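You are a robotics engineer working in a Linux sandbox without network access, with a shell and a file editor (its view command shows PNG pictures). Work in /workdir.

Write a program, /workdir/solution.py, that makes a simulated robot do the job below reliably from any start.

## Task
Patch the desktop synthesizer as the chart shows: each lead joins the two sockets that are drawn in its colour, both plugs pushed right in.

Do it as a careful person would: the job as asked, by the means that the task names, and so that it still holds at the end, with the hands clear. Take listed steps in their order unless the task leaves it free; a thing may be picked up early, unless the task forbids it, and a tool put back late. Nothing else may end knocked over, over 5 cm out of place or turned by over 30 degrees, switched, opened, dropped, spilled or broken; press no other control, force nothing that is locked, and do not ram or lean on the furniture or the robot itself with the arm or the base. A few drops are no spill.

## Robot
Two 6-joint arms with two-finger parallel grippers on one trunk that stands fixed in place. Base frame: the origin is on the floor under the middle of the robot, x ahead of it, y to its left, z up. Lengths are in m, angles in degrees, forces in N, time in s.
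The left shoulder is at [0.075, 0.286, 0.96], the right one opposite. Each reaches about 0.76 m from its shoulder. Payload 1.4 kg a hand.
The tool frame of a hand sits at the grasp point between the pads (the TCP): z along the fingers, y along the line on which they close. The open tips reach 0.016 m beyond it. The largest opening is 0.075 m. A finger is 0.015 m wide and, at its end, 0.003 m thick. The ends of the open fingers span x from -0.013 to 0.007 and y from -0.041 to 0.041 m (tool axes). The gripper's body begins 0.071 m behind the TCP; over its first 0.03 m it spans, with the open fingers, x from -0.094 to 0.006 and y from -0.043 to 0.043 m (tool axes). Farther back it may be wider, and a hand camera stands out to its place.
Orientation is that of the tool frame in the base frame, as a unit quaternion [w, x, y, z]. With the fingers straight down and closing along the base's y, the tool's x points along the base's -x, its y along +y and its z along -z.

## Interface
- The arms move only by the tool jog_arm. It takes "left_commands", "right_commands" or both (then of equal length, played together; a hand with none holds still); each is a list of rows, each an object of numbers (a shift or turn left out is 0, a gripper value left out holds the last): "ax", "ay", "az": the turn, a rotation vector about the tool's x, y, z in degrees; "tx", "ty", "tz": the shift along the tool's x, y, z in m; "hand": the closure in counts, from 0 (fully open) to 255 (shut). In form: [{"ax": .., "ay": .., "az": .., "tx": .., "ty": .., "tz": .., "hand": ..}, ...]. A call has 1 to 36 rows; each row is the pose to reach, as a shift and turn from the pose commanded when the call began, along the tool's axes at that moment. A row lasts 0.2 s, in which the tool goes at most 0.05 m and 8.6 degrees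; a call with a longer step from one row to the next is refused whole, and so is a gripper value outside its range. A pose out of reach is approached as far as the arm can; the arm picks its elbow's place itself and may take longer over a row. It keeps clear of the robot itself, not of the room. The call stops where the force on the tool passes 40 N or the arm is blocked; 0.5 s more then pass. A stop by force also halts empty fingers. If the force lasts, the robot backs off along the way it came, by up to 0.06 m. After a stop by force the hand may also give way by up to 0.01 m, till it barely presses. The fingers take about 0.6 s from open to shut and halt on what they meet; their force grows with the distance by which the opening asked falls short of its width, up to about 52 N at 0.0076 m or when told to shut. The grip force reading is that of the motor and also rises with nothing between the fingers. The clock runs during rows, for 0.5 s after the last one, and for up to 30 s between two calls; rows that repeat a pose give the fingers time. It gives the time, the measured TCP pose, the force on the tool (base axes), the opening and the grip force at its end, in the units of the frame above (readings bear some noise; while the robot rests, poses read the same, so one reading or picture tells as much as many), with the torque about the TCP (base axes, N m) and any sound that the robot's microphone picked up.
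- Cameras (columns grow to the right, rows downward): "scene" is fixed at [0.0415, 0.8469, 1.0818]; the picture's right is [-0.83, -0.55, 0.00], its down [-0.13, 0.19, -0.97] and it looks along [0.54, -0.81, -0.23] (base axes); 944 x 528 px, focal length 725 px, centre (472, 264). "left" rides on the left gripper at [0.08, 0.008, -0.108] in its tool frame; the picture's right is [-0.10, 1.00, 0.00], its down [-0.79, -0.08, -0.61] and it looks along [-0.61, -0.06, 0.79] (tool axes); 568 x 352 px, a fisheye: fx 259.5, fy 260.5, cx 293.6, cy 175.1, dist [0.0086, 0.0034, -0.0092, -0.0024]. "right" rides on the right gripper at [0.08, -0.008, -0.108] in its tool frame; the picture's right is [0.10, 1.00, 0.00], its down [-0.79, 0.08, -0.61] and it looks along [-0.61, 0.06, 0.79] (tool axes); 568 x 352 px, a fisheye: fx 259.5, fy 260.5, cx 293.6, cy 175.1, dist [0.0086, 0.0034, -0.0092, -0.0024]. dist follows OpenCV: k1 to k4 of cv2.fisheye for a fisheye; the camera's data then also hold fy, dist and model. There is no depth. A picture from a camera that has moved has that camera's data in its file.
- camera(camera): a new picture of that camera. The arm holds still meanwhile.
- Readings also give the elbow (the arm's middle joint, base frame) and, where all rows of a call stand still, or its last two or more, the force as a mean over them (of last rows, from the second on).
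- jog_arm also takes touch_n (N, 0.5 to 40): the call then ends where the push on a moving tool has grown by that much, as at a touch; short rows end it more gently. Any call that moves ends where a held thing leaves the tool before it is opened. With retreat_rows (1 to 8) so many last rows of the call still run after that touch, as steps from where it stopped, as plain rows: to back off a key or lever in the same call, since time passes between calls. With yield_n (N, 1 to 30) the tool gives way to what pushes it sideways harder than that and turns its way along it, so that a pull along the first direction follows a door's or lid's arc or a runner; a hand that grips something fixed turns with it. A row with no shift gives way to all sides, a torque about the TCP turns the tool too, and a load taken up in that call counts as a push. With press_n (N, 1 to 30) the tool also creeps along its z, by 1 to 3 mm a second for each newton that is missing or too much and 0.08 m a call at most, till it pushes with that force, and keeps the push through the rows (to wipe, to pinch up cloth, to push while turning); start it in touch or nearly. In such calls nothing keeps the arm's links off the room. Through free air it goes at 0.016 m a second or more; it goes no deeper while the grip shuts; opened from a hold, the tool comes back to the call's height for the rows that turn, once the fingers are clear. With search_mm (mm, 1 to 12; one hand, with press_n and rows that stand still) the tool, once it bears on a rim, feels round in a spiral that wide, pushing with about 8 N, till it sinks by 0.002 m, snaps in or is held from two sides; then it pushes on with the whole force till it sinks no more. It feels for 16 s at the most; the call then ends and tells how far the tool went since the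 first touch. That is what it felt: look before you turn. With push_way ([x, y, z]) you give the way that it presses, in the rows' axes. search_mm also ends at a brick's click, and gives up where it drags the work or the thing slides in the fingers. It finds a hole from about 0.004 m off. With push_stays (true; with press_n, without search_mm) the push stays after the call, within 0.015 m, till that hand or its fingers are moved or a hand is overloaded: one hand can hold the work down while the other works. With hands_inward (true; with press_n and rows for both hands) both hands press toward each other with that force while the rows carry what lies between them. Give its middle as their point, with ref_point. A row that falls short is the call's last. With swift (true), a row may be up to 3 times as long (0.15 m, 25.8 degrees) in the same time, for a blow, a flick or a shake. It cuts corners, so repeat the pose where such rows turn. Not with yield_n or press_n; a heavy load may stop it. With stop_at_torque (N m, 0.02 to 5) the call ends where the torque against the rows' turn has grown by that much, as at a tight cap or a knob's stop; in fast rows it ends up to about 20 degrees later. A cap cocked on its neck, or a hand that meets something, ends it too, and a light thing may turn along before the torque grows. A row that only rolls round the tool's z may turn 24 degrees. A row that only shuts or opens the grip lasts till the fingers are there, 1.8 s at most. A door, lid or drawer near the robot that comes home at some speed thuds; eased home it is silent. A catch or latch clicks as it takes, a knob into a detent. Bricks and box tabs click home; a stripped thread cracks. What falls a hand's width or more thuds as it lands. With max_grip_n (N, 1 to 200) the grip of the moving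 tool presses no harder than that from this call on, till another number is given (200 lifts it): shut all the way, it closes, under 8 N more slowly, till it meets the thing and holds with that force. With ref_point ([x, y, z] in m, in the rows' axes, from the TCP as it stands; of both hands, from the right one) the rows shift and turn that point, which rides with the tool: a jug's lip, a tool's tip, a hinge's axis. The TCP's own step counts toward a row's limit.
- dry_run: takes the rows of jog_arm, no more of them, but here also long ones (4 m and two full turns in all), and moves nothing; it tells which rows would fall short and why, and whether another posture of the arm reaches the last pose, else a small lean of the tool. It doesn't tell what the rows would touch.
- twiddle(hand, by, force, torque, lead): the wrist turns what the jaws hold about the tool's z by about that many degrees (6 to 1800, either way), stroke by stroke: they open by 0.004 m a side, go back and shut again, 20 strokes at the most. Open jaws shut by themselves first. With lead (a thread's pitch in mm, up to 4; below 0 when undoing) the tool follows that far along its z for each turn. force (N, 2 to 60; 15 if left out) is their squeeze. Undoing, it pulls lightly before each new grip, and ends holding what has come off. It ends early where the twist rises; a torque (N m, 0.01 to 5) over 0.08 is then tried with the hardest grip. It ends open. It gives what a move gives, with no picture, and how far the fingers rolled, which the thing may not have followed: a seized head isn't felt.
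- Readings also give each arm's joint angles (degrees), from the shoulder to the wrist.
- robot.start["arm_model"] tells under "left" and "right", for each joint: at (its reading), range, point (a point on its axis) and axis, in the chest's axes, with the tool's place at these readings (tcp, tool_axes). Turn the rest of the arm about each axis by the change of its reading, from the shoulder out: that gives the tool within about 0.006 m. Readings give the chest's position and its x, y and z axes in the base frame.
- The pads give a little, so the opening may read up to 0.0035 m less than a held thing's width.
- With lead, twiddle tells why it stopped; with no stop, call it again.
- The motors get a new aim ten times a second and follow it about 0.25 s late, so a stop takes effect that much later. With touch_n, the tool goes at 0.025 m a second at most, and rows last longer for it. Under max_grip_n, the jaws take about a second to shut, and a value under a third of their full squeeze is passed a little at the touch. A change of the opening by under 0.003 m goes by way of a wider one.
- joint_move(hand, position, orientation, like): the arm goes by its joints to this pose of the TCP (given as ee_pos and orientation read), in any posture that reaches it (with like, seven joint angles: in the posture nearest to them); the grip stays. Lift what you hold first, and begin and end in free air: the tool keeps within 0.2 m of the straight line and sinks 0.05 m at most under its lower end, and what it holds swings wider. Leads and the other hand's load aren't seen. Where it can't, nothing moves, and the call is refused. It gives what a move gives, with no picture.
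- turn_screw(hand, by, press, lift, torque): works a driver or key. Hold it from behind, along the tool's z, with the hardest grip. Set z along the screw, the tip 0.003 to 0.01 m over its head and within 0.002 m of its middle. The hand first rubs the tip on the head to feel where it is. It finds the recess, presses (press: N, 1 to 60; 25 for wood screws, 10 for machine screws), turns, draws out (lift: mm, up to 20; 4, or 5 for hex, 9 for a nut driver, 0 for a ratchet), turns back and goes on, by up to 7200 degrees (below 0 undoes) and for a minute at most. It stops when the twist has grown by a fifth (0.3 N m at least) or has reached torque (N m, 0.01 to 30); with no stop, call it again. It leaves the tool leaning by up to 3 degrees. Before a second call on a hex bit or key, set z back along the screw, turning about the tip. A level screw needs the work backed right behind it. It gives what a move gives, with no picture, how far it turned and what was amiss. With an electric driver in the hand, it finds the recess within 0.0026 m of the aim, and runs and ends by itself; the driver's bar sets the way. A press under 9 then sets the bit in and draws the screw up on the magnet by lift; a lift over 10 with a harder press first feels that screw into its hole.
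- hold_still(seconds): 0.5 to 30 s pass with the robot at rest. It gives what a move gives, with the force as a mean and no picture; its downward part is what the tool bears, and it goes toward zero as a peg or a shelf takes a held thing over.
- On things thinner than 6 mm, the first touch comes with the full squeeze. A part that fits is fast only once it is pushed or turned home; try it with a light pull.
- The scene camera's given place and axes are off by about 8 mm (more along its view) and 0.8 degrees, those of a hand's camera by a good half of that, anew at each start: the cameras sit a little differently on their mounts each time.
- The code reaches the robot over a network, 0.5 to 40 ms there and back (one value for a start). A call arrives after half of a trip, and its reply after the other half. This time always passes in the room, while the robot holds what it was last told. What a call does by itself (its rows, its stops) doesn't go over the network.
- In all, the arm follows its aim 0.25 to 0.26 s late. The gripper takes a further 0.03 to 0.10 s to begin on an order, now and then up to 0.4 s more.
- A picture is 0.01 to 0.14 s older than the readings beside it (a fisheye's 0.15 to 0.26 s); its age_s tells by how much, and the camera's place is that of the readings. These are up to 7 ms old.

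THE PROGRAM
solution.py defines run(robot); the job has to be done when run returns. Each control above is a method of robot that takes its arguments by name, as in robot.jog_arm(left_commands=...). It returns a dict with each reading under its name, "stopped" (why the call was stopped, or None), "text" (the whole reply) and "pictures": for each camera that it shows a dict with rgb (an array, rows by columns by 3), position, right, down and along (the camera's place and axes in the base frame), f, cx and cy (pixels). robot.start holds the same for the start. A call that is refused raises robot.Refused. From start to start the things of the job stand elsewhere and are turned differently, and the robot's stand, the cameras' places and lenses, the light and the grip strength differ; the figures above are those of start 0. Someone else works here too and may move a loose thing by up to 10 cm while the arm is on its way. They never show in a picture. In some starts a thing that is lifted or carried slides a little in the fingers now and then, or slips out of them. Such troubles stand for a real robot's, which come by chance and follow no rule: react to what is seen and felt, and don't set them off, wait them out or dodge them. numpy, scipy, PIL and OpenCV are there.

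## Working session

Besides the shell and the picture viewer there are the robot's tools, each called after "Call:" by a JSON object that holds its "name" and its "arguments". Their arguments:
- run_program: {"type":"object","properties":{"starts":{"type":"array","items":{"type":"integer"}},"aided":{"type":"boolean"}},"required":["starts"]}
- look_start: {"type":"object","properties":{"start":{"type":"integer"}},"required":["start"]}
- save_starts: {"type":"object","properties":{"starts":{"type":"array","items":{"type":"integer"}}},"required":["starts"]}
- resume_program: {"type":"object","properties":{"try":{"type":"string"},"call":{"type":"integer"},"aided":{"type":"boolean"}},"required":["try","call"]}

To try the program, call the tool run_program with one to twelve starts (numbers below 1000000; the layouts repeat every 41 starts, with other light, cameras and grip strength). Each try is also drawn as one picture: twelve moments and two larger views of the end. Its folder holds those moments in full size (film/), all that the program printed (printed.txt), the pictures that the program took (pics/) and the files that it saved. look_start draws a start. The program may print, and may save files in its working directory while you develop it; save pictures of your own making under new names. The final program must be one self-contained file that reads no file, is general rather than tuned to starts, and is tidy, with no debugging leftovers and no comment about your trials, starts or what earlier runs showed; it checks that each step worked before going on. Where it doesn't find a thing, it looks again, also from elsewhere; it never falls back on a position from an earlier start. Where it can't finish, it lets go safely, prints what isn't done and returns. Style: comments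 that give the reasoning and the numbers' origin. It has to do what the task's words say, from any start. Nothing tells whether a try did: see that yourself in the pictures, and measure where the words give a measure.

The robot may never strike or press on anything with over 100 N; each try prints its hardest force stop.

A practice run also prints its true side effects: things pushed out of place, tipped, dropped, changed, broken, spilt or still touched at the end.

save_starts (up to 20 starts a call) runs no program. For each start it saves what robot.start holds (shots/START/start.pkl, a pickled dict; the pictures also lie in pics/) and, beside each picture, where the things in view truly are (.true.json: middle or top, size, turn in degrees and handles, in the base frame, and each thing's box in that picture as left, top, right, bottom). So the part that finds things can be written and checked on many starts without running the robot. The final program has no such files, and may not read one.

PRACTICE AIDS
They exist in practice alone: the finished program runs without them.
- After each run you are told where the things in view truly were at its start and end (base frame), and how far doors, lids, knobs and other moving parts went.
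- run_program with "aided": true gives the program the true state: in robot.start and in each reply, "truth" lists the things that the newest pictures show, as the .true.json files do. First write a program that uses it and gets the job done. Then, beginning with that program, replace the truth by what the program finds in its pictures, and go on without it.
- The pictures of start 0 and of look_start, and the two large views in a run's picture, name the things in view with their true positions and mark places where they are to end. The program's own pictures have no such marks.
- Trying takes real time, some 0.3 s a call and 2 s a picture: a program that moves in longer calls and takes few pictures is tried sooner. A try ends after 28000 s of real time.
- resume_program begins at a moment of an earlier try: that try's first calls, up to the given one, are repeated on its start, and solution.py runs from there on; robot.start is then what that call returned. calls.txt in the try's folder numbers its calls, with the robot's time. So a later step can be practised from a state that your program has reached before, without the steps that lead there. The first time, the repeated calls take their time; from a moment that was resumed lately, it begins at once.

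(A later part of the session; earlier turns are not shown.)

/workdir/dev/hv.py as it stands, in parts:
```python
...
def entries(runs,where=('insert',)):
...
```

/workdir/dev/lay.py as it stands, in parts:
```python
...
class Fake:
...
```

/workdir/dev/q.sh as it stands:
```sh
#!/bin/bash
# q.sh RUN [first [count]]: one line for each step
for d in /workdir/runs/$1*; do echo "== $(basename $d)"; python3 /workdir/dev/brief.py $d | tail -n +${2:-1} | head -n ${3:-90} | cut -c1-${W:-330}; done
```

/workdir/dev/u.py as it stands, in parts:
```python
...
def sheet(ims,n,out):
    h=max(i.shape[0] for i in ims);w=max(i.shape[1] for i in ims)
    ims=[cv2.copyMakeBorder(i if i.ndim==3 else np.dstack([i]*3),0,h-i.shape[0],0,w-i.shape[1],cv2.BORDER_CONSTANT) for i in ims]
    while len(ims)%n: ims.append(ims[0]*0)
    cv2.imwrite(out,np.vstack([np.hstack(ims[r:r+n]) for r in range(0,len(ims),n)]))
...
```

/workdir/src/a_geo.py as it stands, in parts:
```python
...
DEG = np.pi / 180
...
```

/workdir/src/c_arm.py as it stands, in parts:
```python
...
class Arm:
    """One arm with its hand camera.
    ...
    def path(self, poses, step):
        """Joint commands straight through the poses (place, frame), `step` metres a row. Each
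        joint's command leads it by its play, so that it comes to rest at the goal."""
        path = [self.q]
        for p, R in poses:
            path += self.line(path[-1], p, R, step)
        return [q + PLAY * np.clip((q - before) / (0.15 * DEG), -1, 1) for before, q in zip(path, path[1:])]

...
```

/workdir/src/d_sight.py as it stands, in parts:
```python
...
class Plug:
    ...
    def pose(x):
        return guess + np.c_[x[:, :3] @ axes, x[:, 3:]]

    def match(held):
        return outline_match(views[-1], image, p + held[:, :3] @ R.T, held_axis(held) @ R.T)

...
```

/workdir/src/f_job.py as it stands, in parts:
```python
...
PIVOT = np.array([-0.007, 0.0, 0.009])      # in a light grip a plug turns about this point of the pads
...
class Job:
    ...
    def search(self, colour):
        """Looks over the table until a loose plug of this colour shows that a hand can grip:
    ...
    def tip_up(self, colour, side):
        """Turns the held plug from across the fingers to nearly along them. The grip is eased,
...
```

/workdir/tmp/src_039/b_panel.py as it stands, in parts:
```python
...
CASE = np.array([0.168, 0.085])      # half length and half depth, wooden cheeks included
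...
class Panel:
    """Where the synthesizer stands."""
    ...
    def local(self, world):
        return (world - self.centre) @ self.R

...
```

```bash
cd /workdir; W=330 dev/q.sh 056_start1 1 40 | tail -n +2 | awk '/^== /{exit} {print}' | cut -c1-330 | head -48; ls -d runs/056*
```

```text
 ov
#20 red pickl[0.227-0.143]/-178 {l7[2 7 27]t90/-19} tip {l11[-2 0 24]t5/22} h[0 0 22]26 s.61 lay #69ins1 {l13[-2 -1 24]t1/26} h[0 0 23]27 s.78 T0.1 L[0 -1 -5] P0/0+12 d-13.8f16(794t1) P1/0+17 d-14.f16(794t1)
#96 red ov ov pickl[0.260.485]/-166 {l25[2 0 18]t90/-24} tip {l29[-4 -1 19]t8/22} h[-4 0 16]28 s.63 #136ins10@0.70 {l31[-5 0 19]t2/28} h[-2 2 14]25 s.54 T1.7 L[-3 -2 -4] P0/0+13 d-13.4f9(794t5) P1/0+21 d-14.3f8(794t3)
#163 purple pickr[0.247-0.258]/-178 ST lay pickl[0.330.]/180 {l41[8 -1 16]t75/0} tip {l45[1 0 16]t6/22} h[1 0 16]18 s.47 lay #225ins0 {l47[1 0 16]t3/18} h[1 0 15]17 s.59 T-0.5 L[0 -1 -6] P0/0+12 d-13.6f10(794t2) P1/0+18 d-13.8f10(794t1)
#252 purple ov ov ov ov ov ov UNPLUG STANDING D6:-13 D9:-12 D12:-12 D15:-11 D18:-9 <#282 heard: pop> <#282 the arm was blocked> D21:-3 lay #289ins0 {l67[-4 0 21]t0/27} h[-1 0 19]27 s.62 T0.6 L[0 -1 -4] P0/0+10 d-13.7f11(794t1) P1/0+15 d-14.2f12(794t1)
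#318 purple ov ov ov ov ov ov UNPLUG STANDING D6:-13 D9:-12 D12:-12 D15:-11 D18:-9 <#348 heard: pop> D21:50 lay #358ins0 {l88[-3 0 22]t6/27} h[-2 0 19]32 s.57 T0. L[0 -1 -3] <#373 left hand out of reach, : row 3 (row 3: the arm would meet the ro> <#374 left hand out of reach, : row 1 (row 1: the arm would meet the ro> P0/0-11 d-
   DOWN <#410 left hand out of reach, : row 1 (row 1: the arm can't take that p>
#413 purple STANDING P0/0+12 d-14.5f14(794t0) P1/0+16 d-15.2f14(794t2)
#440 purple ov ov ov ov ov ov UNPLUG STANDING D6:-13 D9:-12 D12:-12 D15:-10 D18:-8 <#470 heard: pop> D21:55 lay #480ins0 {l123[-2 0 20]t9/27} h[-1 0 18]30 s.64 T0.7 L[0 1 -3] <#495 left hand out of reach, : row 15 (row 15: the arm would meet the > <#496 left hand out of reach, : row 1 (row 1: the arm would meet the ro> P0/0-15 d
   DOWN <#529 heard: pop> <#529 the force on the tool passed its limit at 40 N (the readings are > {l134[-16 -2 14]t1/22} #529 !! put_down: the left arm was stopped: stopped in row 5 (left hand): the force on the
   DOWN ST lay
#539 purple STANDING
  scene share 0.0975609756097561
  panel moved [-0.026 -0.004 0.001] ov pickl[0.488-0.044]/-107 <#561 the force on the tool passed its limit at 40 N (the readings are > {l140[11 6 22]t90/0} #561 !! pick: the left arm was stopped: stopped in row 3 (left hand): the force on the too
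   DOWN
#564 purple STANDING ov pickl[0.495-0.042]/-107 {l145[7 7 20]t90/0} tip {l149[2 0 22]t5/22} h[1 -1 19]27 s.51 lay #612ins0 {l151[-1 0 21]t1/27} h[1 -1 19]26 s.64 T0.5 L[0 0 -4] P0/0+9 d-13.7f13(794t1) P1/0+19 d-13.8f13(794t1)
#639 purple ov pickl[0.2550.516]/-96 {l162[12 0 18]t94/-0} tip <#666 the held thing left the tool> {l164[10 0 9]t71/22} #667 !! tip_up: the left hand does not hold the purple plug
   DOWN
#670 green pickr[0.231-0.21]/-179 ST lay pickl[0.33-0.015]/180 {l167[9 4 18]t75/0} tip {l171[2 0 16]t7/22} h[1 -1 15]17 s.44 lay #739ins4 {l173[2 0 14]t3/18} h[2 -1 14]16 s.59 T-0.5 L[0 -1 -6] P0/0-15 d-11.7f10(796t2) P1/0+19 d-13.9f8(794t2) P2/0+18 d-14.7f8(794t1)
#770 green ov pickl[0.2320.188]/-152 {l185[1 -2 18]t72/-20} tip {l189[-4 0 20]t7/22} h[-3 -1 18]28 s.50 #808ins11 {l191[-5 -1 19]t1/27} h[-3 0 18]30 s.60 T0.2 L[-1 -2 -4] <#823 left hand out of reach, : row 1 (row 1: the arm would meet the ro> <#824 left hand out of reach, : row 1 (row 1: the arm would meet the ro> P0/0-10 d-8.9
   DOWN
#863 green STANDING P0/0+10 d-14.3f10(794t1) P1/0+12 d-14.9f13(794t0)
#887 blue pickr[0.23-0.185]/-179 ST lay pickl[0.33-0.015]/180 {l216[10 0 17]t77/0} tip {l220[2 0 16]t8/22} h[0 -1 16]18 s.44 lay #950ins6 {l222[1 -1 15]t3/18} h[0 -1 17]20 s.56 T-2.5 L[0 1 0] L[0 -2 -4] P0/0-15 d-9.5f13(798t5) P1/0+18 d-13.5f9(794t5) P2/0+16 d-14.7f8(794t0) P3/7+16 d-15.2f8(794t6) P4/0+20 d-15.3f9(794t1) P5/0+17
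#1003 blue ov pickl[0.2850.117]/-139 {l240[10 2 16]t72/0} tip {l244[-1 -1 18]t2/22} h[-2 -1 16]26 s.50 #1036ins13 {l246[-2 -1 16]t3/26} h[-2 -1 15]26 s.70 T0.1 L[0 -1 -4] P0/0+12 d-13.7f8(794t2) P1/0+18 d-14.1f8(794t1)
#1063 yellow pickr[0.231-0.234]/178 ST lay pickl[0.330.]/180 {l256[8 2 17]t75/0} tip {l260[1 0 13]t4/22} h[1 -1 11]19 s.50 lay #1129ins14 {l262[0 -1 13]t1/19} h[4 0 9]18 s.41 T1.3 L[-1 1 0] L[0 -3 -5] P0/0+14 d-13.8f6(794t0) P1/0+18 d-14.7f6(794t0)
#1162 yellow ov pickl[0.3080.033]/-138 {l276[9 0 16]t73/-0} tip {l280[-5 0 22]t9/22} h[-3 -1 18]28 s.52 #1195ins5 {l282[-6 -1 20]t2/28} h[-2 -1 17]30 s.61 T1.3 L[0 -1 -7] P0/0+11 d-13.8f10(794t1) P1/0+16 d-14.1f10(794t0) INSPECT
  inspect {1: 'red', 10: 'red', 0: 'purple', 4: 'green', 11: 'green', 6: 'blue', 13: 'blue', 14: 'yellow', 5: 'yellow'}
#1224 purple ov ov UNPLUG STANDING D6:-14 D9:-13 D12:-13 D15:-12 D18:-10 D21:-5 <#1252 heard: pop> D24:50 lay #1260ins0 {l298[-2 0 20]t11/27} h[1 -1 16]32 s.67 T0.3 L[0 0 -3] <#1275 left hand out of reach, : row 1 (row 1: the arm would meet the r> P0/0-5 d-4.f20(803t5) <#1279 left hand out of reach, : row 1 (row 1: the arm would
   DOWN ST lay
#1388 purple STANDING ov pickl[0.420.009]/-13 ST lay pickr[0.330.]/-150 ST lay pickl[0.330.]/180 {l335[13 0 21]t89/-0} tip {l339[-2 -2 23]t10/22} h[-1 -2 20]29 s.48 lay #1492ins0@0.35 {l341[-3 -1 23]t2/29} h[-1 -2 20]30 s.59 T0.6 L[-1 -2 0] L[1 0 -3] P0/0-11 d-14.7f11(798t1) <#1515 left hand out of reach, : row 15 (row 15: the a
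   DOWN
#1527 purple STANDING P0/0+16 d-14.5f7(794t0) P1/0+19 d-14.8f7(794t1)
#1554 purple ov ov pickl[0.3450.565]/110 {l362} #1562 !! pick: the purple plug is no longer where it was
   DOWN
#1564 purple ov ov pickl[0.3730.529]/-81 {l365} #1572 !! pick: the purple plug cannot be gripped as it lies
   DOWN
#1574 purple ov pickl[0.3660.496]/-68 {l367[61 66 32]t86/-0} #1580 !! pick: the purple plug cannot be gripped as it lies
   DOWN
#1582 purple ov ov pickl[0.3710.528]/-75 {l370} #1590 !! pick: the purple plug cannot be gripped as it lies
   DOWN
runs/056_start1
runs/056_start10
runs/056_start22
runs/056_start25
runs/056_start29
runs/056_start30
```

```bash
cd /workdir; cat dev/landed.py dev/maps.py dev/lay.py; sed -n '/^#665/,/^#690/p' runs/056_start29/printed.txt | cut -c1-150 | head -24
```

```text
import sys,glob,re,pickle,numpy as np
for d in sorted(sum([glob.glob('/workdir/runs/%s*'%r) for r in sys.argv[1:]],[])):
    L=pickle.load(open(d+'/log.pkl','rb')); lines=open(d+'/printed.txt').read().split('\n'); last=None; lay=False
    for i,l in enumerate(lines):
        if re.match(r'#\d+ +lay left \w+ 0.25',l): lay=True
        m=re.match(r'#(\d+) +insert (\w+) (\d+) +(\S+)',l)
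        if m and lay: last=(m.group(2),int(m.group(3)),float(m.group(4))); lay=False
        m=re.match(r'#(\d+) +overview left \[(.*)\]',l)
        if m and last:
            n=int(m.group(1)); want=np.array(m.group(2).split(),float)
            e=[e for e in L if e['n']>n][0]; T=e['truth']; T=T['things'] if isinstance(T,dict) else T
            sy=[t for x in L for t in (x['truth']['things'] if isinstance(x['truth'],dict) else x['truth']) if 'synth' in t['name']][-1]
            c,yaw=e['panel']; rot=lambda v,a:np.array([np.cos(a)*v[0]-np.sin(a)*v[1],np.sin(a)*v[0]+np.cos(a)*v[1]])
            k=last[1]; s=np.array([(k%8-3.5)*.037,.007 if k<8 else -.049])
            w=rot(want[:2]-c[:2],-yaw)-s
            for t in T:
                if last[0]+' patch plug' in t['name'] and t['tilt']>30:
                    g=rot(np.array(t['centre'][:2])-sy['centre'][:2],-np.radians(sy['yaw']))-s
                    h=(t['yaw']+90-sy['yaw']+180)%360-180
                    print(d[-8:],last,'want %4.0f deg'%np.degrees(np.arctan2(w[1],w[0])),'got %4.0f deg %.0f mm'%(np.degrees(np.arctan2(g[1],g[0])),np.linalg.norm(g)*1e3),'off',((g-w)*1e3).round(),'head %d tilt %d'%(h,t['tilt']),t['centre'])
            last=None
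from lay import *
import zlib
from u import sheet
ims=[]
for w in sys.argv[1:]:
    run,n=w.split(':'); d=glob.glob('../runs/%s*'%run)[0]; CK=pickle.load(open(d+'/ck.pkl','rb')); k=min(CK,key=lambda k:abs(k-int(n)))
    j=pickle.loads(zlib.decompress(CK[k]))[0][2]; lab=j['map'][2]['label']
    col=np.array([[0,0,255],[0,220,255],[0,170,0],[255,80,0],[200,0,160],[200,200,200],[40,40,40]],np.uint8)
    im=col[lab].transpose(1,0,2)[::-1,::-1]; im=cv2.resize(np.ascontiguousarray(im),None,fx=1.7,fy=1.7,interpolation=cv2.INTER_NEAREST)
    px=lambda x,y:(int((0.75-y)/.005*1.7),int((1.05-x)/.005*1.7))
    for x in (.2,.4,.6,.8):
        for y in (-.4,-.2,0,.2,.4,.6): cv2.drawMarker(im,px(x,y),(255,255,0),0,6)
    for y in (-.286,.286): cv2.circle(im,px(.075,y),int(.5/.005*1.7),(0,128,255),1)
    cv2.putText(im,w,(4,395),0,.5,(0,255,255),1); ims.append(im)
sheet(ims,3,'/workdir/tmp/a.png')
import pickle,json,glob,sys,numpy as np
src=''.join(open(f).read() for f in sorted(glob.glob('/workdir/src/[a-z]_*.py'))); exec(src)
np.set_printoptions(precision=2,suppress=True,linewidth=200)
class Fake:
    def __init__(s,n): s.start=pickle.load(open('/workdir/shots/%d/start.pkl'%n,'rb'))
def truth(n):
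    out={}
    for f in glob.glob('/workdir/shots/%d/pics/*.true.json'%n):
        d=json.load(open(f)); d=d['things'] if isinstance(d,dict) else d
        for t in d: out[(t['name'],tuple(t['centre']))]=t
    return list(out.values())
def true_panel(n):
    sy=[t for t in truth(n) if 'synth' in t['name']][0]; return Panel([*sy['centre'][:2],.7815],sy['yaw']*DEG)
def all_panels():
    import os
    f='/workdir/tmp/panels.pkl'
    if not os.path.exists(f):
        out=[]
        for n in range(41):
            try: P=true_panel(n)
            except IndexError:
                P=find_panel(View(Fake(n).start['pictures']['scene']),np.array([0.58,0.2,0.78]),0.35,np.arange(-150,-29,5)*DEG)
            out.append((P.centre[:2],P.yaw))
        pickle.dump(out,open(f,'wb'))
    return [Panel([*c,.7815],y) for c,y in pickle.load(open(f,'rb'))]
#665 plug_in blue
#665  overview left [0.374 0.091 0.763]
#667      l134 16/17 45/52 h7  @ove
#667  overview left [0.558 0.11  0.798]
#669      l135 21/21 61/66 h5  @ove
#669  overview left [0.412 0.188 0.797]
#671      l136 14/20 35/40 h7  @ove
#671  overview left [0.462 0.394 0.797]
#673      l137 36/36 66/71 h7  @ove
#673  overview left [ 0.502 -0.004  0.797]
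#675      l138 14/14 42/44 h5  @ove
#675  overview left [0.572 0.204 0.797]
#677      l139 28/30 63/67 h7  @ove
#677  unplug blue 6
#677   grip_standing blue 6
#680      l140 28/31 55/60 h8  @gri
#682      l141 26/29 50/60 h7 blu [ 2.2 -0.1 64.3] tilt 1 lean 27 z 794 @gri
#684      l142 21/25 47/58 h7 blu [-5.8 -3.6 33.5] tilt 1 lean 26 z 794 @gri
#686      l143 19/22 44/52 h6 blu [-0.6 -0.7 22.2] tilt 1 lean 27 z 794 @gri
#688      l144 20/23 45/53 h6 blu [ 0.5 -0.5 22. ] tilt 1 lean 28 z 794 @gri
      draw 6 -12.1
      draw 9 -11.1
      draw 12 -10.1
   |#693 heard: pop
```

```bash
cd /workdir/dev; python3 landed.py 056_start29 056_start1 2>&1 | awk '!s[$0]++' | cut -c1-150 | head -40; python3 - <<'EOF'
from hv import *
ims=[]
for run,tags in (('056_start29',(134,136,138)),('056_start1',(55,56,58))):
    E=[e for e in entries([run],None) if e['run']==run]
    for e in E:
        if e['tag'][0]=='left' and e['tag'][1] in tags:
            im=cv2.imread(e['file']); im=(255*(im/255.)**.75).astype(np.uint8); im=cv2.resize(im,None,fx=.85,fy=.85,interpolation=cv2.INTER_AREA)
            cv2.putText(im,run+' %d'%e['tag'][1],(4,16),0,.55,(0,255,255),1); ims.append(im)
sheet(ims,3,'/workdir/tmp/a.png')
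EOF
```

```text
6_start1 ('red', 1, 0.0) want -138 deg got -163 deg 157 mm off [-12.  77.] head 72 tilt 90 [0.208, 0.476, 0.746]
6_start1 ('purple', 0, 0.0) want -174 deg got   55 deg 80 mm off [230.  85.] head -29 tilt 88 [0.387, 0.402, 0.788]
6_start1 ('purple', 0, 0.0) want -150 deg got   53 deg 77 mm off [207. 154.] head 123 tilt 89 [0.384, 0.399, 0.788]
6_start1 ('purple', 0, 0.0) want -150 deg got   72 deg 69 mm off [182. 158.] head 96 tilt 89 [0.374, 0.422, 0.788]
6_start1 ('purple', 0, 0.0) want  180 deg got  179 deg 122 mm off [63.  1.] head 139 tilt 94 [0.244, 0.51, 0.747]
6_start1 ('green', 4, 0.0) want  -90 deg got  -92 deg 193 mm off [-7. -8.] head -23 tilt 72 [0.218, 0.184, 0.749]
6_start1 ('blue', 6, 0.0) want  -90 deg got  -88 deg 186 mm off [ 6. -1.] head 42 tilt 72 [0.271, 0.113, 0.749]
6_start1 ('yellow', 14, 0.0) want  -60 deg got  -60 deg 180 mm off [-2.  5.] head -78 tilt 73 [0.293, 0.029, 0.749]
6_start1 ('purple', 0, 0.35) want  180 deg got  145 deg 12 mm off [175.   7.] head -119 tilt 86 [0.308, 0.418, 0.788]
_start10 ('red', 1, 0.0) want  -90 deg got  -90 deg 184 mm off [-1.  1.] head 74 tilt 70 [0.258, 0.499, 0.75]
_start10 ('purple', 0, 0.0) want -102 deg got -106 deg 158 mm off [-5. 29.] head 102 tilt 90 [0.282, 0.58, 0.746]
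_start10 ('green', 4, 0.0) want  -90 deg got  -88 deg 178 mm off [5. 8.] head 72 tilt 71 [0.274, 0.382, 0.75]
_start10 ('blue', 6, 0.0) want  -84 deg got  -82 deg 172 mm off [ 4. 13.] head -22 tilt 68 [0.289, 0.292, 0.751]
_start10 ('yellow', 14, 0.0) want  -54 deg got  -47 deg 161 mm off [ 1. 33.] head -96 tilt 90 [0.294, 0.205, 0.745]
_start29 ('red', 1, 0.0) want  -90 deg got  -72 deg 155 mm off [46. 38.] head -50 tilt 71 [0.361, 0.253, 0.75]
_start29 ('purple', 0, 0.0) want -138 deg got -119 deg 182 mm off [ 50. -35.] head 110 tilt 90 [0.406, 0.419, 0.745]
_start29 ('green', 4, 0.0) want  -90 deg got  -55 deg 119 mm off [69. 88.] head -100 tilt 77 [0.365, 0.111, 0.748]
_start29 ('blue', 6, 0.0) want  -90 deg got -154 deg 56 mm off [-51. 160.] head -157 tilt 69 [0.449, 0.13, 0.75]
_start29 ('blue', 6, 0.0) want  -66 deg got  -96 deg 18 mm off [-77. 151.] head -141 tilt 71 [0.439, 0.082, 0.749]
_start29 ('blue', 6, 0.0) want  -90 deg got -137 deg 50 mm off [-37. 150.] head -151 tilt 72 [0.435, 0.12, 0.749]
_start29 ('blue', 6, 0.0) want  -66 deg got  -84 deg 21 mm off [-73. 148.] head -138 tilt 72 [0.435, 0.079, 0.749]
_start29 ('yellow', 14, 0.0) want  -90 deg got  -50 deg 73 mm off [ 48. 129.] head -59 tilt 78 [0.334, 0.066, 0.748]
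_start29 ('blue', 6, 0.0) want  -19 deg got -115 deg 142 mm off [-140. -101.] head 162 tilt 86 [0.353, 0.172, 0.746]
_start29 ('yellow', 5, 0.0) want  -96 deg got  -72 deg 127 mm off [58. 64.] head -180 tilt 65 [0.341, 0.112, 0.752]
_start29 ('yellow', 5, 0.0) want  -96 deg got  -93 deg 104 mm off [13. 80.] head 162 tilt 66 [0.371, 0.149, 0.751]
_start29 ('yellow', 5, 0.0) want  -72 deg got  -80 deg 111 mm off [-37.  67.] head 177 tilt 64 [0.358, 0.126, 0.753]
_start29 ('yellow', 5, 0.0) want  -96 deg got  -94 deg 106 mm off [12. 78.] head 161 tilt 66 [0.37, 0.151, 0.752]
_start29 ('yellow', 5, 0.0) want  -12 deg got  -30 deg 152 mm off [-50. -38.] head -139 tilt 71 [0.353, 0.01, 0.749]
```

View /workdir/tmp/a.png

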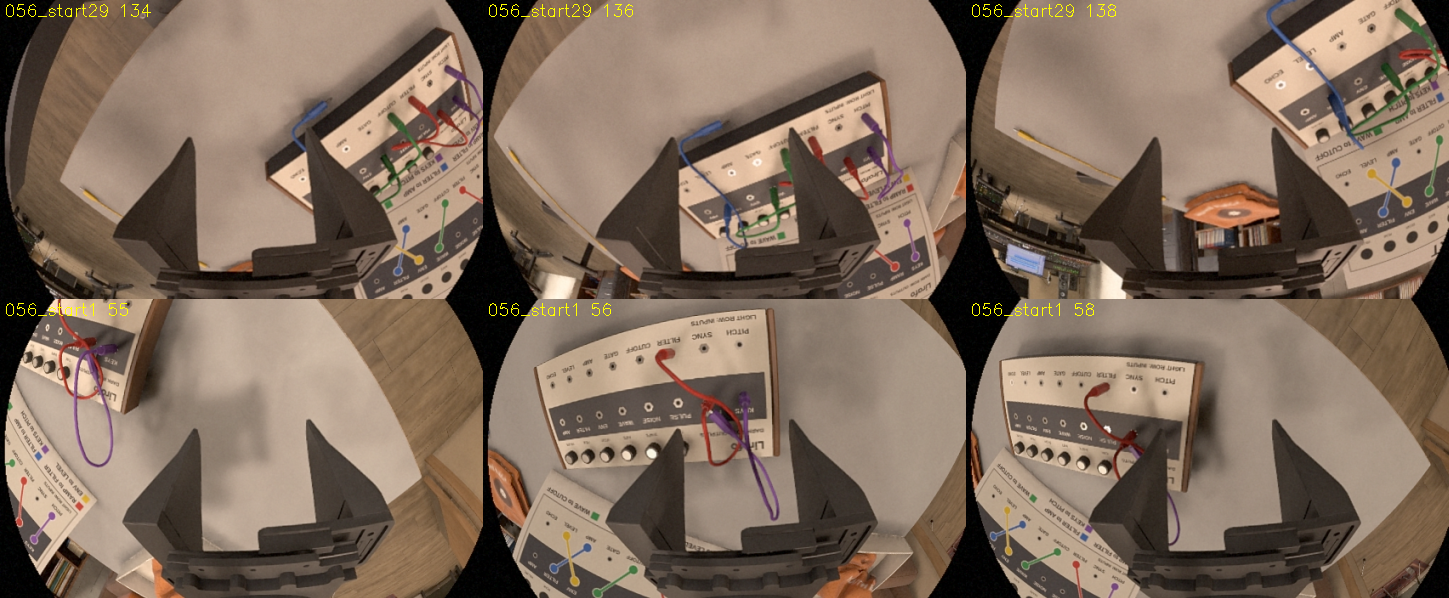

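```bash
cd /workdir/dev; python3 - <<'EOF'
from hv import *
ims=[]
for run,tags in (('056_start29',(13,79,125,145)),('056_start1',(12,46,66,172))):
    E=[e for e in entries([run],None) if e['run']==run]
    for e in E:
        if e['tag'][0]=='left' and e['tag'][1] in tags:
            im=cv2.imread(e['file']); im=(255*(im/255.)**.75).astype(np.uint8); im=cv2.resize(im,None,fx=.7,fy=.7,interpolation=cv2.INTER_AREA)
            T=e['truth']; T=T['things'] if isinstance(T,dict) else T
            print(run,e['tag'],[(t['name'][:3],t['centre'],t['tilt']) for t in T if 'plug' in t['name'] and (t['tilt']>20)])
            cv2.putText(im,run+' %d'%e['tag'][1],(4,16),0,.55,(0,255,255),1); ims.append(im)
sheet(ims,4,'/workdir/tmp/a.png')
EOF
```

```text
056_start29 ('left', 13) [('red', [0.361, 0.253, 0.749], 74), ('blu', [0.316, -0.184, 0.745], 90), ('blu', [0.669, -0.162, 0.745], 90), ('gre', [0.283, -0.292, 0.745], 90), ('gre', [0.639, -0.303, 0.745], 90), ('yel', [0.317, -0.335, 0.745], 90), ('yel', [0.673, -0.335, 0.745], 90), ('pur', [0.317, -0.36, 0.745], 90), ('pur', [0.673, -0.36, 0.745], 90)]
056_start29 ('left', 79) [('blu', [0.316, -0.184, 0.745], 90), ('blu', [0.671, -0.162, 0.745], 90), ('yel', [0.317, -0.335, 0.745], 90), ('yel', [0.673, -0.335, 0.745], 90)]
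056_start29 ('left', 125) [('blu', [0.445, 0.128, 0.749], 72), ('yel', [0.317, -0.335, 0.745], 90), ('yel', [0.673, -0.335, 0.745], 90)]
056_start29 ('left', 145) [('blu', [0.439, 0.08, 0.749], 72), ('yel', [0.317, -0.335, 0.745], 90), ('yel', [0.673, -0.335, 0.745], 90)]
056_start1 ('left', 12) [('red', [0.208, 0.473, 0.746], 88), ('blu', [0.217, -0.185, 0.745], 90), ('blu', [0.573, -0.185, 0.745], 90), ('gre', [0.217, -0.21, 0.745], 90), ('gre', [0.573, -0.21, 0.745], 90), ('yel', [0.217, -0.235, 0.745], 90), ('yel', [0.573, -0.235, 0.745], 90), ('pur', [0.217, -0.26, 0.745], 90), ('pur', [0.573, -0.26, 0.745], 90)]
056_start1 ('left', 46) [('blu', [0.217, -0.185, 0.745], 90), ('blu', [0.573, -0.185, 0.745], 90), ('gre', [0.217, -0.21, 0.745], 90), ('gre', [0.573, -0.21, 0.745], 90), ('yel', [0.217, -0.235, 0.745], 90), ('yel', [0.573, -0.235, 0.745], 90), ('pur', [0.387, 0.402, 0.788], 90)]
056_start1 ('left', 66) [('blu', [0.217, -0.185, 0.745], 90), ('blu', [0.573, -0.185, 0.745], 90), ('gre', [0.217, -0.21, 0.745], 90), ('gre', [0.573, -0.21, 0.745], 90), ('yel', [0.217, -0.235, 0.745], 90), ('yel', [0.573, -0.235, 0.745], 90), ('pur', [0.384, 0.398, 0.788], 89)]
056_start1 ('left', 172) [('blu', [0.217, -0.185, 0.745], 90), ('blu', [0.573, -0.185, 0.745], 90), ('gre', [0.218, 0.184, 0.748], 75), ('yel', [0.217, -0.235, 0.745], 90), ('yel', [0.573, -0.235, 0.745], 90), ('pur', [0.218, 0.434, 0.747], 94)]
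```

View /workdir/tmp/a.png

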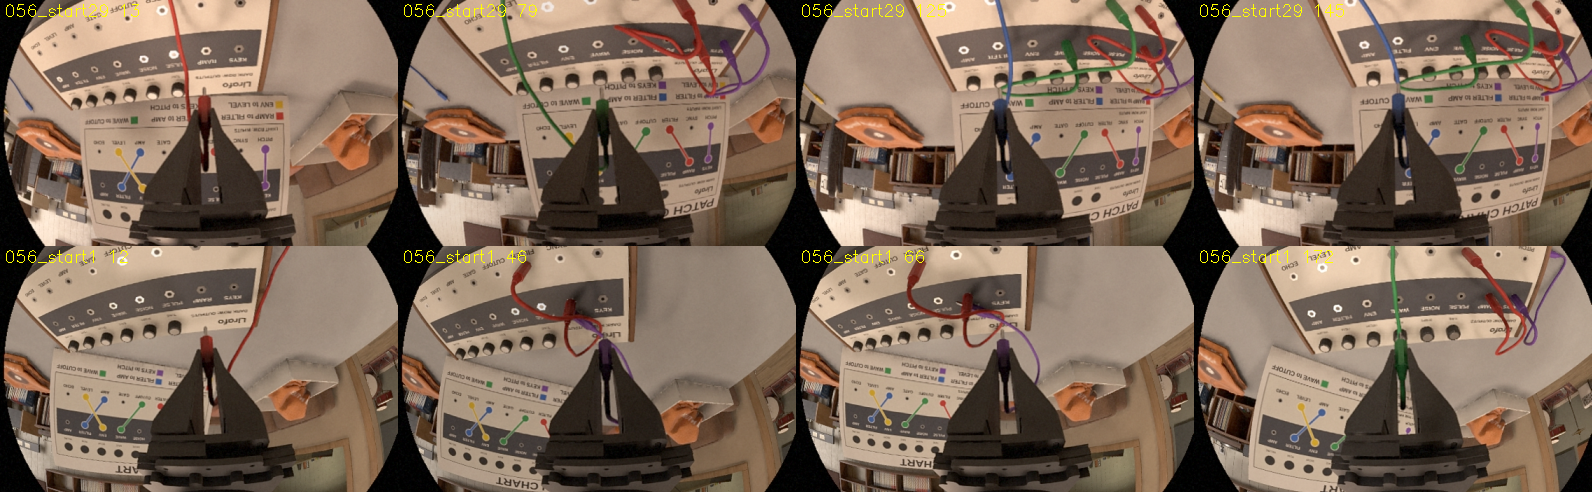

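```bash
cd /workdir/dev; cat > landed2.py <<'EOF'
import sys,glob,re,pickle,numpy as np,os
rot=lambda v,a:np.array([np.cos(a)*v[0]-np.sin(a)*v[1],np.sin(a)*v[0]+np.cos(a)*v[1]])
TT=lambda x:(x['truth']['things'] if isinstance(x['truth'],dict) else x['truth']) or []
for d in sorted(sum([glob.glob('/workdir/runs/%s*'%r) for r in sys.argv[1:]],[])):
    if not os.path.exists(d+'/log.pkl'): continue
    L=pickle.load(open(d+'/log.pkl','rb')); lines=open(d+'/printed.txt').read().split('\n'); last=None; lay=False; out=[]; unp=False
    for i,l in enumerate(lines):
        if re.match(r'#\d+ plug_in',l) and not last: unp=False
        if re.match(r'#\d+ +unplug',l): unp=True
        if re.match(r'#\d+ +lay left \w+ 0.25',l): lay=True; was=unp
        m=re.match(r'#(\d+) +insert (\w+) (\d+) +(\S+)',l)
        if m and lay: last=(m.group(2),int(m.group(3)),float(m.group(4))); lay=False
        m=re.match(r'#(\d+) +overview left \[(.*)\]',l)
        if m and last:
            n=int(m.group(1)); want=np.array(m.group(2).split(),float)
            e=[e for e in L if e['n']>n][0]; T=TT(e)
            sy=[t for x in L if x['n']<=e['n'] for t in TT(x) if 'synth' in t['name']][-1]
            c,yaw=e['panel']; k=last[1]; s=np.array([(k%8-3.5)*.037,.007 if k<8 else -.049])
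            w=rot(want[:2]-c[:2],-yaw)-s
            for t in T:
                if last[0]+' patch plug' in t['name'] and t['tilt']>30 and not was:
                    g=rot(np.array(t['centre'][:2])-sy['centre'][:2],-np.radians(sy['yaw']))-s
                    bad='' if np.linalg.norm(g)>.145 else '*'
                    out.append('%s%s%d:%d>%d/%d%s'%(bad,last[0][0],k,np.degrees(np.arctan2(w[1],w[0]))%360-270,np.degrees(np.arctan2(g[1],g[0]))%360-270,np.linalg.norm(g)*1e3,'^' if t['centre'][2]>.77 else ''))
            last=None
    if out: print(os.path.basename(d).replace('_start',':'),' '.join(out))
EOF
python3 landed2.py 04 05
```

```text
048:2 p0:20>23/192 r1:-64>-71/190 g4:7>13/177 y14:-45>-48/191 b6:55>68/202
048:5 p0:-4>-2/182 r1:19>16/168 g4:-4>-3/174 y14:-45>-49/188 b6:68>79/195
049:1 p0:-48>-45/156 *r1:-95>-109/67^ g4:0>25/171 y14:11>15/177 b6:71>75/180
049:11 p0:0>8/187 r1:17>19/188 g4:11>18/198 y14:-42>-41/239 b6:-18>-8/173
049:12 p0:0>2/185 r1:12>7/189 g4:0>-3/186 y14:5>15/145 b6:78>81/171
049:25 p0:17>20/163 *r1:-71>-20/88^ *y14:-42>-27/113 b6:-34>63/589
052:10 *r1:-66>-60/97 p0:-42>-40/147 g4:0>1/178 b6:71>73/173 y14:29>25/170
052:22 r1:-6>-7/178 p0:-29>-26/169 g4:-6>-3/181 b6:72>72/174 y14:53>57/165 y14:-48>-256/282
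052:25 r1:18>18/185 *p0:-96>-77/62 b6:-18>-9/173 y14:17>25/178
052:34 r1:0>-2/182 p0:-29>-24/164 g4:0>7/174 b6:71>73/167 y14:-41>-40/162
052:4 r1:-6>-8/177 p0:-30>-28/148 g4:-18>-15/178 b6:59>65/185 y14:-48>-45/164
052:7 r1:6>9/181 p0:-84>-83/153 g4:0>13/200 b6:17>23/179 y14:6>11/166
056:1 r1:-47>-51/183 *p0:-83>-231/37^ g4:0>-2/193 b6:0>2/185 y14:29>30/179
056:10 r1:0>0/183 p0:-11>-15/158 g4:0>1/177 b6:5>7/172 y14:36>43/160
056:22 r1:5>4/177 p0:-6>-12/156 g4:-6>-4/180 b6:0>0/180 y14:47>41/172
056:25 r1:18>17/184
056:29 r1:0>4/186 p0:-47>-41/165 g4:0>12/201 *b6:0>-19/116
056:30 r1:11>8/198 p0:-65>-60/160 g4:0>-4/190 b6:0>2/181 y14:30>26/175
```

```bash
cd /workdir/dev; cat > laypath.py <<'EOF'
from lay import *
import re,zlib
np.set_printoptions(precision=3)
for w in sys.argv[1:]:
    run,col=w.split(':'); d='../runs/'+run; M=pickle.load(open(d+'/moves.pkl','rb')); CK=pickle.load(open(d+'/ck.pkl','rb'))
    n=int(re.search(r'#(\d+) +lay left %s 0.25'%col,open(d+'/printed.txt').read()).group(1))
    j=pickle.loads(zlib.decompress(CK[n]))[0][2]
    A=Arm(Fake(int(d.split('start')[1])%41),'left'); A.x=j['left'][2]['x']; P=Panel(j['panel'][2]['centre'],j['panel'][2]['yaw'])
    print(w,'panel',P.centre,round(P.yaw/DEG))
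    for m in [m for m in M if m['n']>n and m['where'][-1:]==['lay']][:3]:
        qs=[m['q0'],m['path'][len(m['path'])//2],m['q']]
        print('   ',m['n'],len(m['path']),*['%s lean%d'%(P.local(A.pose(q)[0])+[0,0,.04],np.arcsin(-A.pose(q)[1][2,0])/DEG) for q in qs[1:]])
EOF
python3 laypath.py 056_start1:purple 052_start10:red 052_start25:purple 049_start25:red 049_start25:yellow 049_start1:red 052_start7:purple 056_start29:blue 056_start29:green
```

```text
056_start1:purple panel [0.41  0.303 0.787] -67
    221 13 [ 0.208 -0.049  0.223] lean21 [ 0.211 -0.045  0.3  ] lean21
    223 38 [-0.081 -0.075  0.3  ] lean19 [-0.314 -0.093  0.296] lean17
    225 23 [-0.231 -0.052  0.164] lean16 [-0.131  0.003  0.135] lean17
052_start10:red panel [0.449 0.422 0.778] -84
    59 13 [ 0.206 -0.058  0.231] lean22 [ 0.206 -0.06   0.297] lean22
    60 34 [-0.06  -0.108  0.298] lean25 [-0.261 -0.147  0.299] lean28
    62 24 [-0.184 -0.084  0.163] lean27 [-0.091 -0.007  0.14 ] lean27
052_start25:purple panel [0.566 0.299 0.776] -68
    192 13 [ 0.204 -0.063  0.232] lean27 [ 0.203 -0.065  0.303] lean30
    194 37 [-0.08  -0.063  0.301] lean31 [-0.313 -0.055  0.298] lean29
    196 22 [-0.232 -0.035  0.162] lean28 [-0.13  -0.01   0.139] lean29
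049_start25:red panel [0.566 0.299 0.776] -68
    190 13 [ 0.203 -0.061  0.232] lean27 [ 0.202 -0.062  0.299] lean30
    191 34 [-0.065 -0.104  0.299] lean27 [-0.27  -0.132  0.297] lean21
    193 24 [-0.188 -0.072  0.164] lean21 [-0.094 -0.003  0.142] lean22
049_start25:yellow panel [0.566 0.296 0.776] -68
    506 13 [ 0.214 -0.051  0.232] lean27 [ 0.213 -0.052  0.296] lean29
    507 24 [ 0.064 -0.179  0.299] lean29 [-0.032 -0.267  0.3  ] lean23
    509 25 [ 0.025 -0.171  0.166] lean23 [ 0.091 -0.062  0.142] lean23
049_start1:red panel [0.41  0.303 0.787] -67
    222 13 [ 0.204 -0.06   0.23 ] lean22 [ 0.203 -0.06   0.301] lean21
    223 35 [-0.06 -0.06  0.3 ] lean23 [-0.277 -0.054  0.295] lean24
    225 22 [-0.194 -0.033  0.163] lean23 [-0.093 -0.005  0.134] lean24
052_start7:purple panel [0.575 0.3   0.786] -72
    233 13 [ 0.204 -0.063  0.232] lean27 [ 0.205 -0.063  0.301] lean29
    235 37 [-0.078 -0.083  0.301] lean26 [-0.313 -0.093  0.3  ] lean20
    237 23 [-0.23  -0.053  0.162] lean19 [-0.129 -0.001  0.137] lean20
056_start29:blue panel [0.542 0.201 0.797] -84
    635 13 [ 0.203 -0.064  0.231] lean27 [ 0.202 -0.065  0.306] lean29
    636 17 [ 0.135 -0.184  0.303] lean27 [ 0.094 -0.259  0.297] lean27
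    638 26 [ 0.093 -0.138  0.163] lean27 [ 0.09  -0.004  0.137] lean27
056_start29:green panel [0.542 0.201 0.797] -84
    352 13 [ 0.204 -0.062  0.232] lean27 [ 0.204 -0.062  0.301] lean29
    353 21 [ 0.094 -0.179  0.301] lean29 [ 0.018 -0.259  0.299] lean32
    355 26 [ 0.018 -0.14   0.164] lean31 [ 0.016 -0.006  0.134] lean31
```

```bash
cd /workdir/dev; cat > tipstat.py <<'EOF'
import sys,glob,re,pickle,numpy as np,os
rows=[]
for d in sorted(sum([glob.glob('/workdir/runs/%s*'%r) for r in sys.argv[1:]],[])):
    if not os.path.exists(d+'/log.pkl'): continue
    L=pickle.load(open(d+'/log.pkl','rb')); T=open(d+'/printed.txt').read()
    for m in re.finditer(r'#(\d+) +tip_up (\w+) (\S+)\n(.*?)(held .*?\n|!! tip_up[^\n]*)',T,re.S):
        n=int(m.group(1)); E=[e for e in L if e['n']>n and e['where'][-1:]==['tip_up']][:4]
        ok=m.group(5).startswith('held'); tilt=re.search(r'tilt (\d+)\n',m.group(4))
        if len(E)<2 or not E[1]['near']: continue
        e=E[1]; teth=any(c==m.group(2) for c in e['seated'].values())
        ang=(E[3]['near'][1]['tilt'],E[3]['near'][0]*1e3) if ok and len(E)>3 and E[3]['near'] else None
        a=re.search(r'\] \[ ?(\S+)',m.group(5)).group(1) if ok else ''
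        rows.append((round(e['near'][0][0]*1e3,1),os.path.basename(d).replace('_start',':'),n,m.group(2)[0],m.group(3),'T' if teth else 'L','tilt'+(tilt.group(1) if tilt else '?'),(e['near'][0]*1e3).round(0),e['near'][1]['tilt'],'ok' if ok else 'FAIL',a,ang[1].round(0) if ang else ''))
rows.sort(key=lambda r:r[0])
X=np.array([r[0] for r in rows]); F=np.array([r[9]=='FAIL' for r in rows])
for lo in range(-2,16,2):
    s=(X>=lo)&(X<lo+2); print(lo,s.sum(),F[s].sum())
for r in rows:
    if r[9]=='FAIL': print(*r[1:])
print()
for r in rows[-14:]: print(*r[1:])
pickle.dump(rows,open('/workdir/tmp/tiprows.pkl','wb'))
EOF
python3 tipstat.py 04 05
```

```text
Traceback (most recent call last):
  File "/workdir/dev/tipstat.py", line 12, in <module>
    a=re.search(r'\] \[ ?(\S+)',m.group(5)).group(1) if ok else ''
      ^^^^^^^^^^^^^^^^^^^^^^^^^^^^^^^^^^^^^^^^^^^
AttributeError: 'NoneType' object has no attribute 'group'
```

```bash
cd /workdir/dev; sed -i "s/(held .\*?\\\\n|!! tip_up/(held \\\\[.*?\\\\n|!! tip_up/" tipstat.py; python3 tipstat.py 04 05
```

```text
-2 0 0
0 0 0
2 3 0
4 4 0
6 20 0
8 51 5
10 65 2
12 35 1
14 6 0
056:25 398 g 1 L tilt15 [-9. 10.  9.] 67 FAIL  
056:29 549 b 1 L tilt15 [ 9.  1. 10.] 68 FAIL  
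056:25 650 b 1 L tilt15 [ 9. -4. 12.] 68 FAIL  
056:1 655 p -1.00 T tilt0 [10. -0.  9.] 71 FAIL  
049:12 458 g 1.00 T tilt0 [10.  0.  7.] 51 FAIL  
056:25 909 y 1 L tilt15 [10. -3. 11.] 66 FAIL  
056:29 1259 b 1.00 T tilt0 [11.  2.  8.] 69 FAIL  
052:4 369 g 1.00 T tilt0 [11. -1.  7.] 68 FAIL  
056:25 225 p 1 L tilt15 [12. -0.  9.] 69 FAIL  
052:22 156 p 1 L tilt0 [16. -1.  7.] 94 FAIL  

056:22 385 g 1 L tilt0 [13. -1. 11.] 71 ok 25. [ 0. -1. 20.]
048:5 705 b 1.00 T tilt0 [13.  0.  9.] 72 ok 30.3 [-5. -1. 22.]
052:22 246 p -1.00 T tilt0 [13.  1. 10.] 69 ok 27.3 [-3.  1. 23.]
052:22 568 y 1 L tilt0 [14.  2.  9.] 85 ok 33.3 [-6.  2. 21.]
052:4 484 b 1 L tilt0 [14. -1.  9.] 71 ok 22.6 [ 1. -1. 21.]
048:5 491 y 1 L tilt0 [14. -1.  9.] 65 ok 19.4 [-0. -1. 19.]
056:1 717 g 1 L tilt0 [14.  0.  8.] 56 ok 17.4 [ 2. -0. 16.]
052:25 724 g 1.00 T tilt20 [14.  0.  6.] 55 ok 22.9 [-3. -0. 23.]
052:22 187 p 1 L tilt0 [14.  2. 12.] 68 ok 25.3 [-2.  2. 22.]
052:34 420 b 1 L tilt0 [15. -0. 10.] 77 ok 31.6 [-2. -0. 20.]
056:29 1742 y 1.00 T tilt0 [15.  2. 10.] 42 ok 25.5 [-3.  2. 21.]
056:30 484 b 1 L tilt0 [15.  2. 10.] 77 ok 17.4 [ 1.  2. 25.]
056:30 37 r 1 L tilt0 [16.  2. 11.] 70 ok 14.1 [ 0.  2. 24.]
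052:22 156 p 1 L tilt0 [16. -1.  7.] 94 FAIL  
```

```bash
cd /workdir/dev; python3 - <<'EOF'
import pickle,collections
R=pickle.load(open('/workdir/tmp/tiprows.pkl','rb'))
print(collections.Counter((r[6],r[5],r[9]) for r in R))
EOF
cat > tippath.py <<'EOF'
from lay import *
import re,zlib
np.set_printoptions(precision=0)
for w in sys.argv[1:]:
    run,n=w.split(':'); n=int(n); d='../runs/'+run; M=pickle.load(open(d+'/moves.pkl','rb')); CK=pickle.load(open(d+'/ck.pkl','rb')); L=pickle.load(open(d+'/log.pkl','rb'))
    j=pickle.loads(zlib.decompress(CK[n]))[0][2]
    A=Arm(Fake(int(d.split('start')[1])%41),'left'); A.x=j['left'][2]['x']; P=Panel(j['panel'][2]['centre'],j['panel'][2]['yaw'])
    e=[e for e in L if e['n']>n][1]; ms=[m for m in M if m['n']>n and m['where'][-1:]==['tip_up']][:10]
    m0=[m for m in ms if m['n']<e['n']][-1]; p0,R0=A.pose(m0['q']); dR=e['hand'][1]@R0.T
    print(w)
    for m in ms:
        if m['n']<m0['n'] or m['n']>e['n']+9: continue
        p,R=A.pose(m['q']); p=e['hand'][0]+p-p0; R=dR@R; v=P.local(p+R@PIVOT); c=A.pose(m['path'][-1])[0]-A.pose(m['q'])[0]
        print('   ',m['n'],'out %.0f y %.0f up %.0f lean %.0f'%((abs(v[0])-CASE[0])*1e3,v[1]*1e3,v[2]*1e3,np.arcsin(-R[2,0])/DEG),'cmd ahead',c@P.R*1e3,'F',m['force']@P.R)
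EOF
python3 tippath.py 056_start25:37 056_start25:225 056_start29:549 056_start29:1259 056_start1:655 2>&1 | head -60
```

```text
Counter({('tilt0', 'T', 'ok'): 61, ('tilt0', 'L', 'ok'): 60, ('tilt15', 'L', 'ok'): 19, ('tilt20', 'T', 'ok'): 11, ('tilt20', 'L', 'ok'): 9, ('tilt15', 'L', 'FAIL'): 5, ('tilt10', 'T', 'ok'): 5, ('tilt10', 'L', 'ok'): 5, ('tilt0', 'T', 'FAIL'): 4, ('tilt15', 'T', 'ok'): 3, ('tilt5', 'T', 'ok'): 2, ('tilt25', 'L', 'ok'): 1, ('tilt0', 'L', 'FAIL'): 1})
056_start25:37
    40 out 52 y -58 up 6 lean 23 cmd ahead [-2. -2. -6.] F [2. 0. 1.]
    42 out 45 y -59 up -13 lean 23 cmd ahead [-2.  0. -5.] F [2. 1. 0.]
    43 out 44 y -59 up -14 lean 23 cmd ahead [-2.  0. -5.] F [-2. -2.  0.]
    44 out 33 y -62 up -21 lean 22 cmd ahead [-15.   3.   3.] F [ 6.  3. -2.]
    45 out 27 y -65 up -14 lean 21 cmd ahead [-30.   4.   3.] F [ 5. -0. -2.]
    46 out 11 y -69 up -1 lean 14 cmd ahead [-32.   6.  -2.] F [-0. -4. -3.]
    47 out 9 y -68 up -3 lean 7 cmd ahead [-53.  -2.  -9.] F [ 2. -5. -0.]
    48 out 9 y -68 up -3 lean 4 cmd ahead [-60.  -8. -16.] F [ 2. -5.  4.]
    49 out 9 y -67 up -3 lean 4 cmd ahead [-60.  -8. -16.] F [ 2. -5.  3.]
056_start25:225
    229 out 50 y -57 up 7 lean 22 cmd ahead [ 1. -4. -8.] F [-2. -2.  1.]
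    232 out 47 y -58 up -10 lean 23 cmd ahead [-5. -0. -7.] F [2. 1. 1.]
    233 out 47 y -58 up -10 lean 23 cmd ahead [-4. -0. -7.] F [-2. -2.  0.]
    234 out 37 y -59 up -19 lean 23 cmd ahead [-18.   0.   1.] F [ 5.  4. -1.]
    235 out 29 y -62 up -13 lean 21 cmd ahead [-32.   1.  -1.] F [ 2. -1. -1.]
    236 out 16 y -64 up -4 lean 15 cmd ahead [-37.   2.  -5.] F [ 3.  3. -0.]
    237 out 8 y -65 up -7 lean 7 cmd ahead [-52.  -4.  -9.] F [ 3. -5. -0.]
    238 out 8 y -65 up -8 lean 4 cmd ahead [-60. -10. -15.] F [ 2. -4.  2.]
    239 out 8 y -65 up -8 lean 4 cmd ahead [-60. -10. -15.] F [ 3. -4.  2.]
056_start29:549
    553 out 54 y -57 up 4 lean 23 cmd ahead [-3. -2. -7.] F [-0.  0.  2.]
    555 out 44 y -58 up -11 lean 23 cmd ahead [-2. -1. -6.] F [ 0. -1.  2.]
    556 out 44 y -58 up -11 lean 23 cmd ahead [-2. -1. -6.] F [0. 0. 1.]
    557 out 37 y -59 up -18 lean 23 cmd ahead [-18.  -1.  -0.] F [ 6.  4. -0.]
    558 out 31 y -61 up -11 lean 22 cmd ahead [-33.  -0.  -4.] F [ 7.  3. -1.]
    559 out 13 y -63 up -4 lean 14 cmd ahead [-34.   0.  -7.] F [ 1. -4. -0.]
    560 out 11 y -64 up -7 lean 7 cmd ahead [-54.  -7. -12.] F [ 2. -3.  0.]
    561 out 11 y -64 up -8 lean 4 cmd ahead [-60. -13. -19.] F [ 3. -3.  3.]
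    562 out 10 y -62 up -7 lean 4 cmd ahead [-59. -15. -19.] F [ 7. -0.  4.]
056_start29:1259
    1262 out 51 y -60 up 6 lean 22 cmd ahead [ 2. -4. -7.] F [-0.  0.  0.]
    1264 out 45 y -59 up -12 lean 22 cmd ahead [-2. -1. -4.] F [ 0. -1.  2.]
    1265 out 44 y -59 up -13 lean 22 cmd ahead [-1. -1. -3.] F [-1. -1.  1.]
    1266 out 38 y -58 up -15 lean 22 cmd ahead [-17.  -3.  -1.] F [5. 2. 0.]
    1267 out 34 y -59 up -12 lean 22 cmd ahead [-32.  -5.  -1.] F [ 6. -0. -1.]
    1268 out 13 y -62 up -5 lean 13 cmd ahead [-27.  -5.  -3.] F [ 3. -4.  0.]
    1269 out 11 y -61 up -5 lean 6 cmd ahead [-42. -11.  -6.] F [ 4. -2.  2.]
    1270 out 14 y -56 up -7 lean 1 cmd ahead [-51. -19. -10.] F [ 1. -1. -0.]
    1271 out 13 y -56 up -6 lean 0 cmd ahead [ 1.  1. -0.] F [-1. -0.  0.]
056_start1:655
    658 out 50 y -59 up 4 lean 22 cmd ahead [-1. -2. -2.] F [-2. -0.  2.]
    660 out 45 y -59 up -11 lean 22 cmd ahead [-0. -2. -2.] F [-1. -1.  2.]
    661 out 45 y -59 up -11 lean 22 cmd ahead [-1. -3. -2.] F [-1. -1.  1.]
    662 out 38 y -59 up -12 lean 23 cmd ahead [11.  0. -1.] F [-5. -2.  0.]
    663 out 36 y -60 up -9 lean 22 cmd ahead [23. -0.  1.] F [-5. -0. -1.]
    664 out 21 y -60 up -4 lean 14 cmd ahead [21. -1.  0.] F [-5.  2.  0.]
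    665 out 15 y -60 up -6 lean 6 cmd ahead [27. -2.  2.] F [-5. -3.  3.]
    666 out 20 y -56 up -8 lean 2 cmd ahead [34. -7.  4.] F [-2. -1.  0.]
    667 out 18 y -57 up -7 lean 1 cmd ahead [-2.  1. -1.] F [-1.  1. -0.]
```

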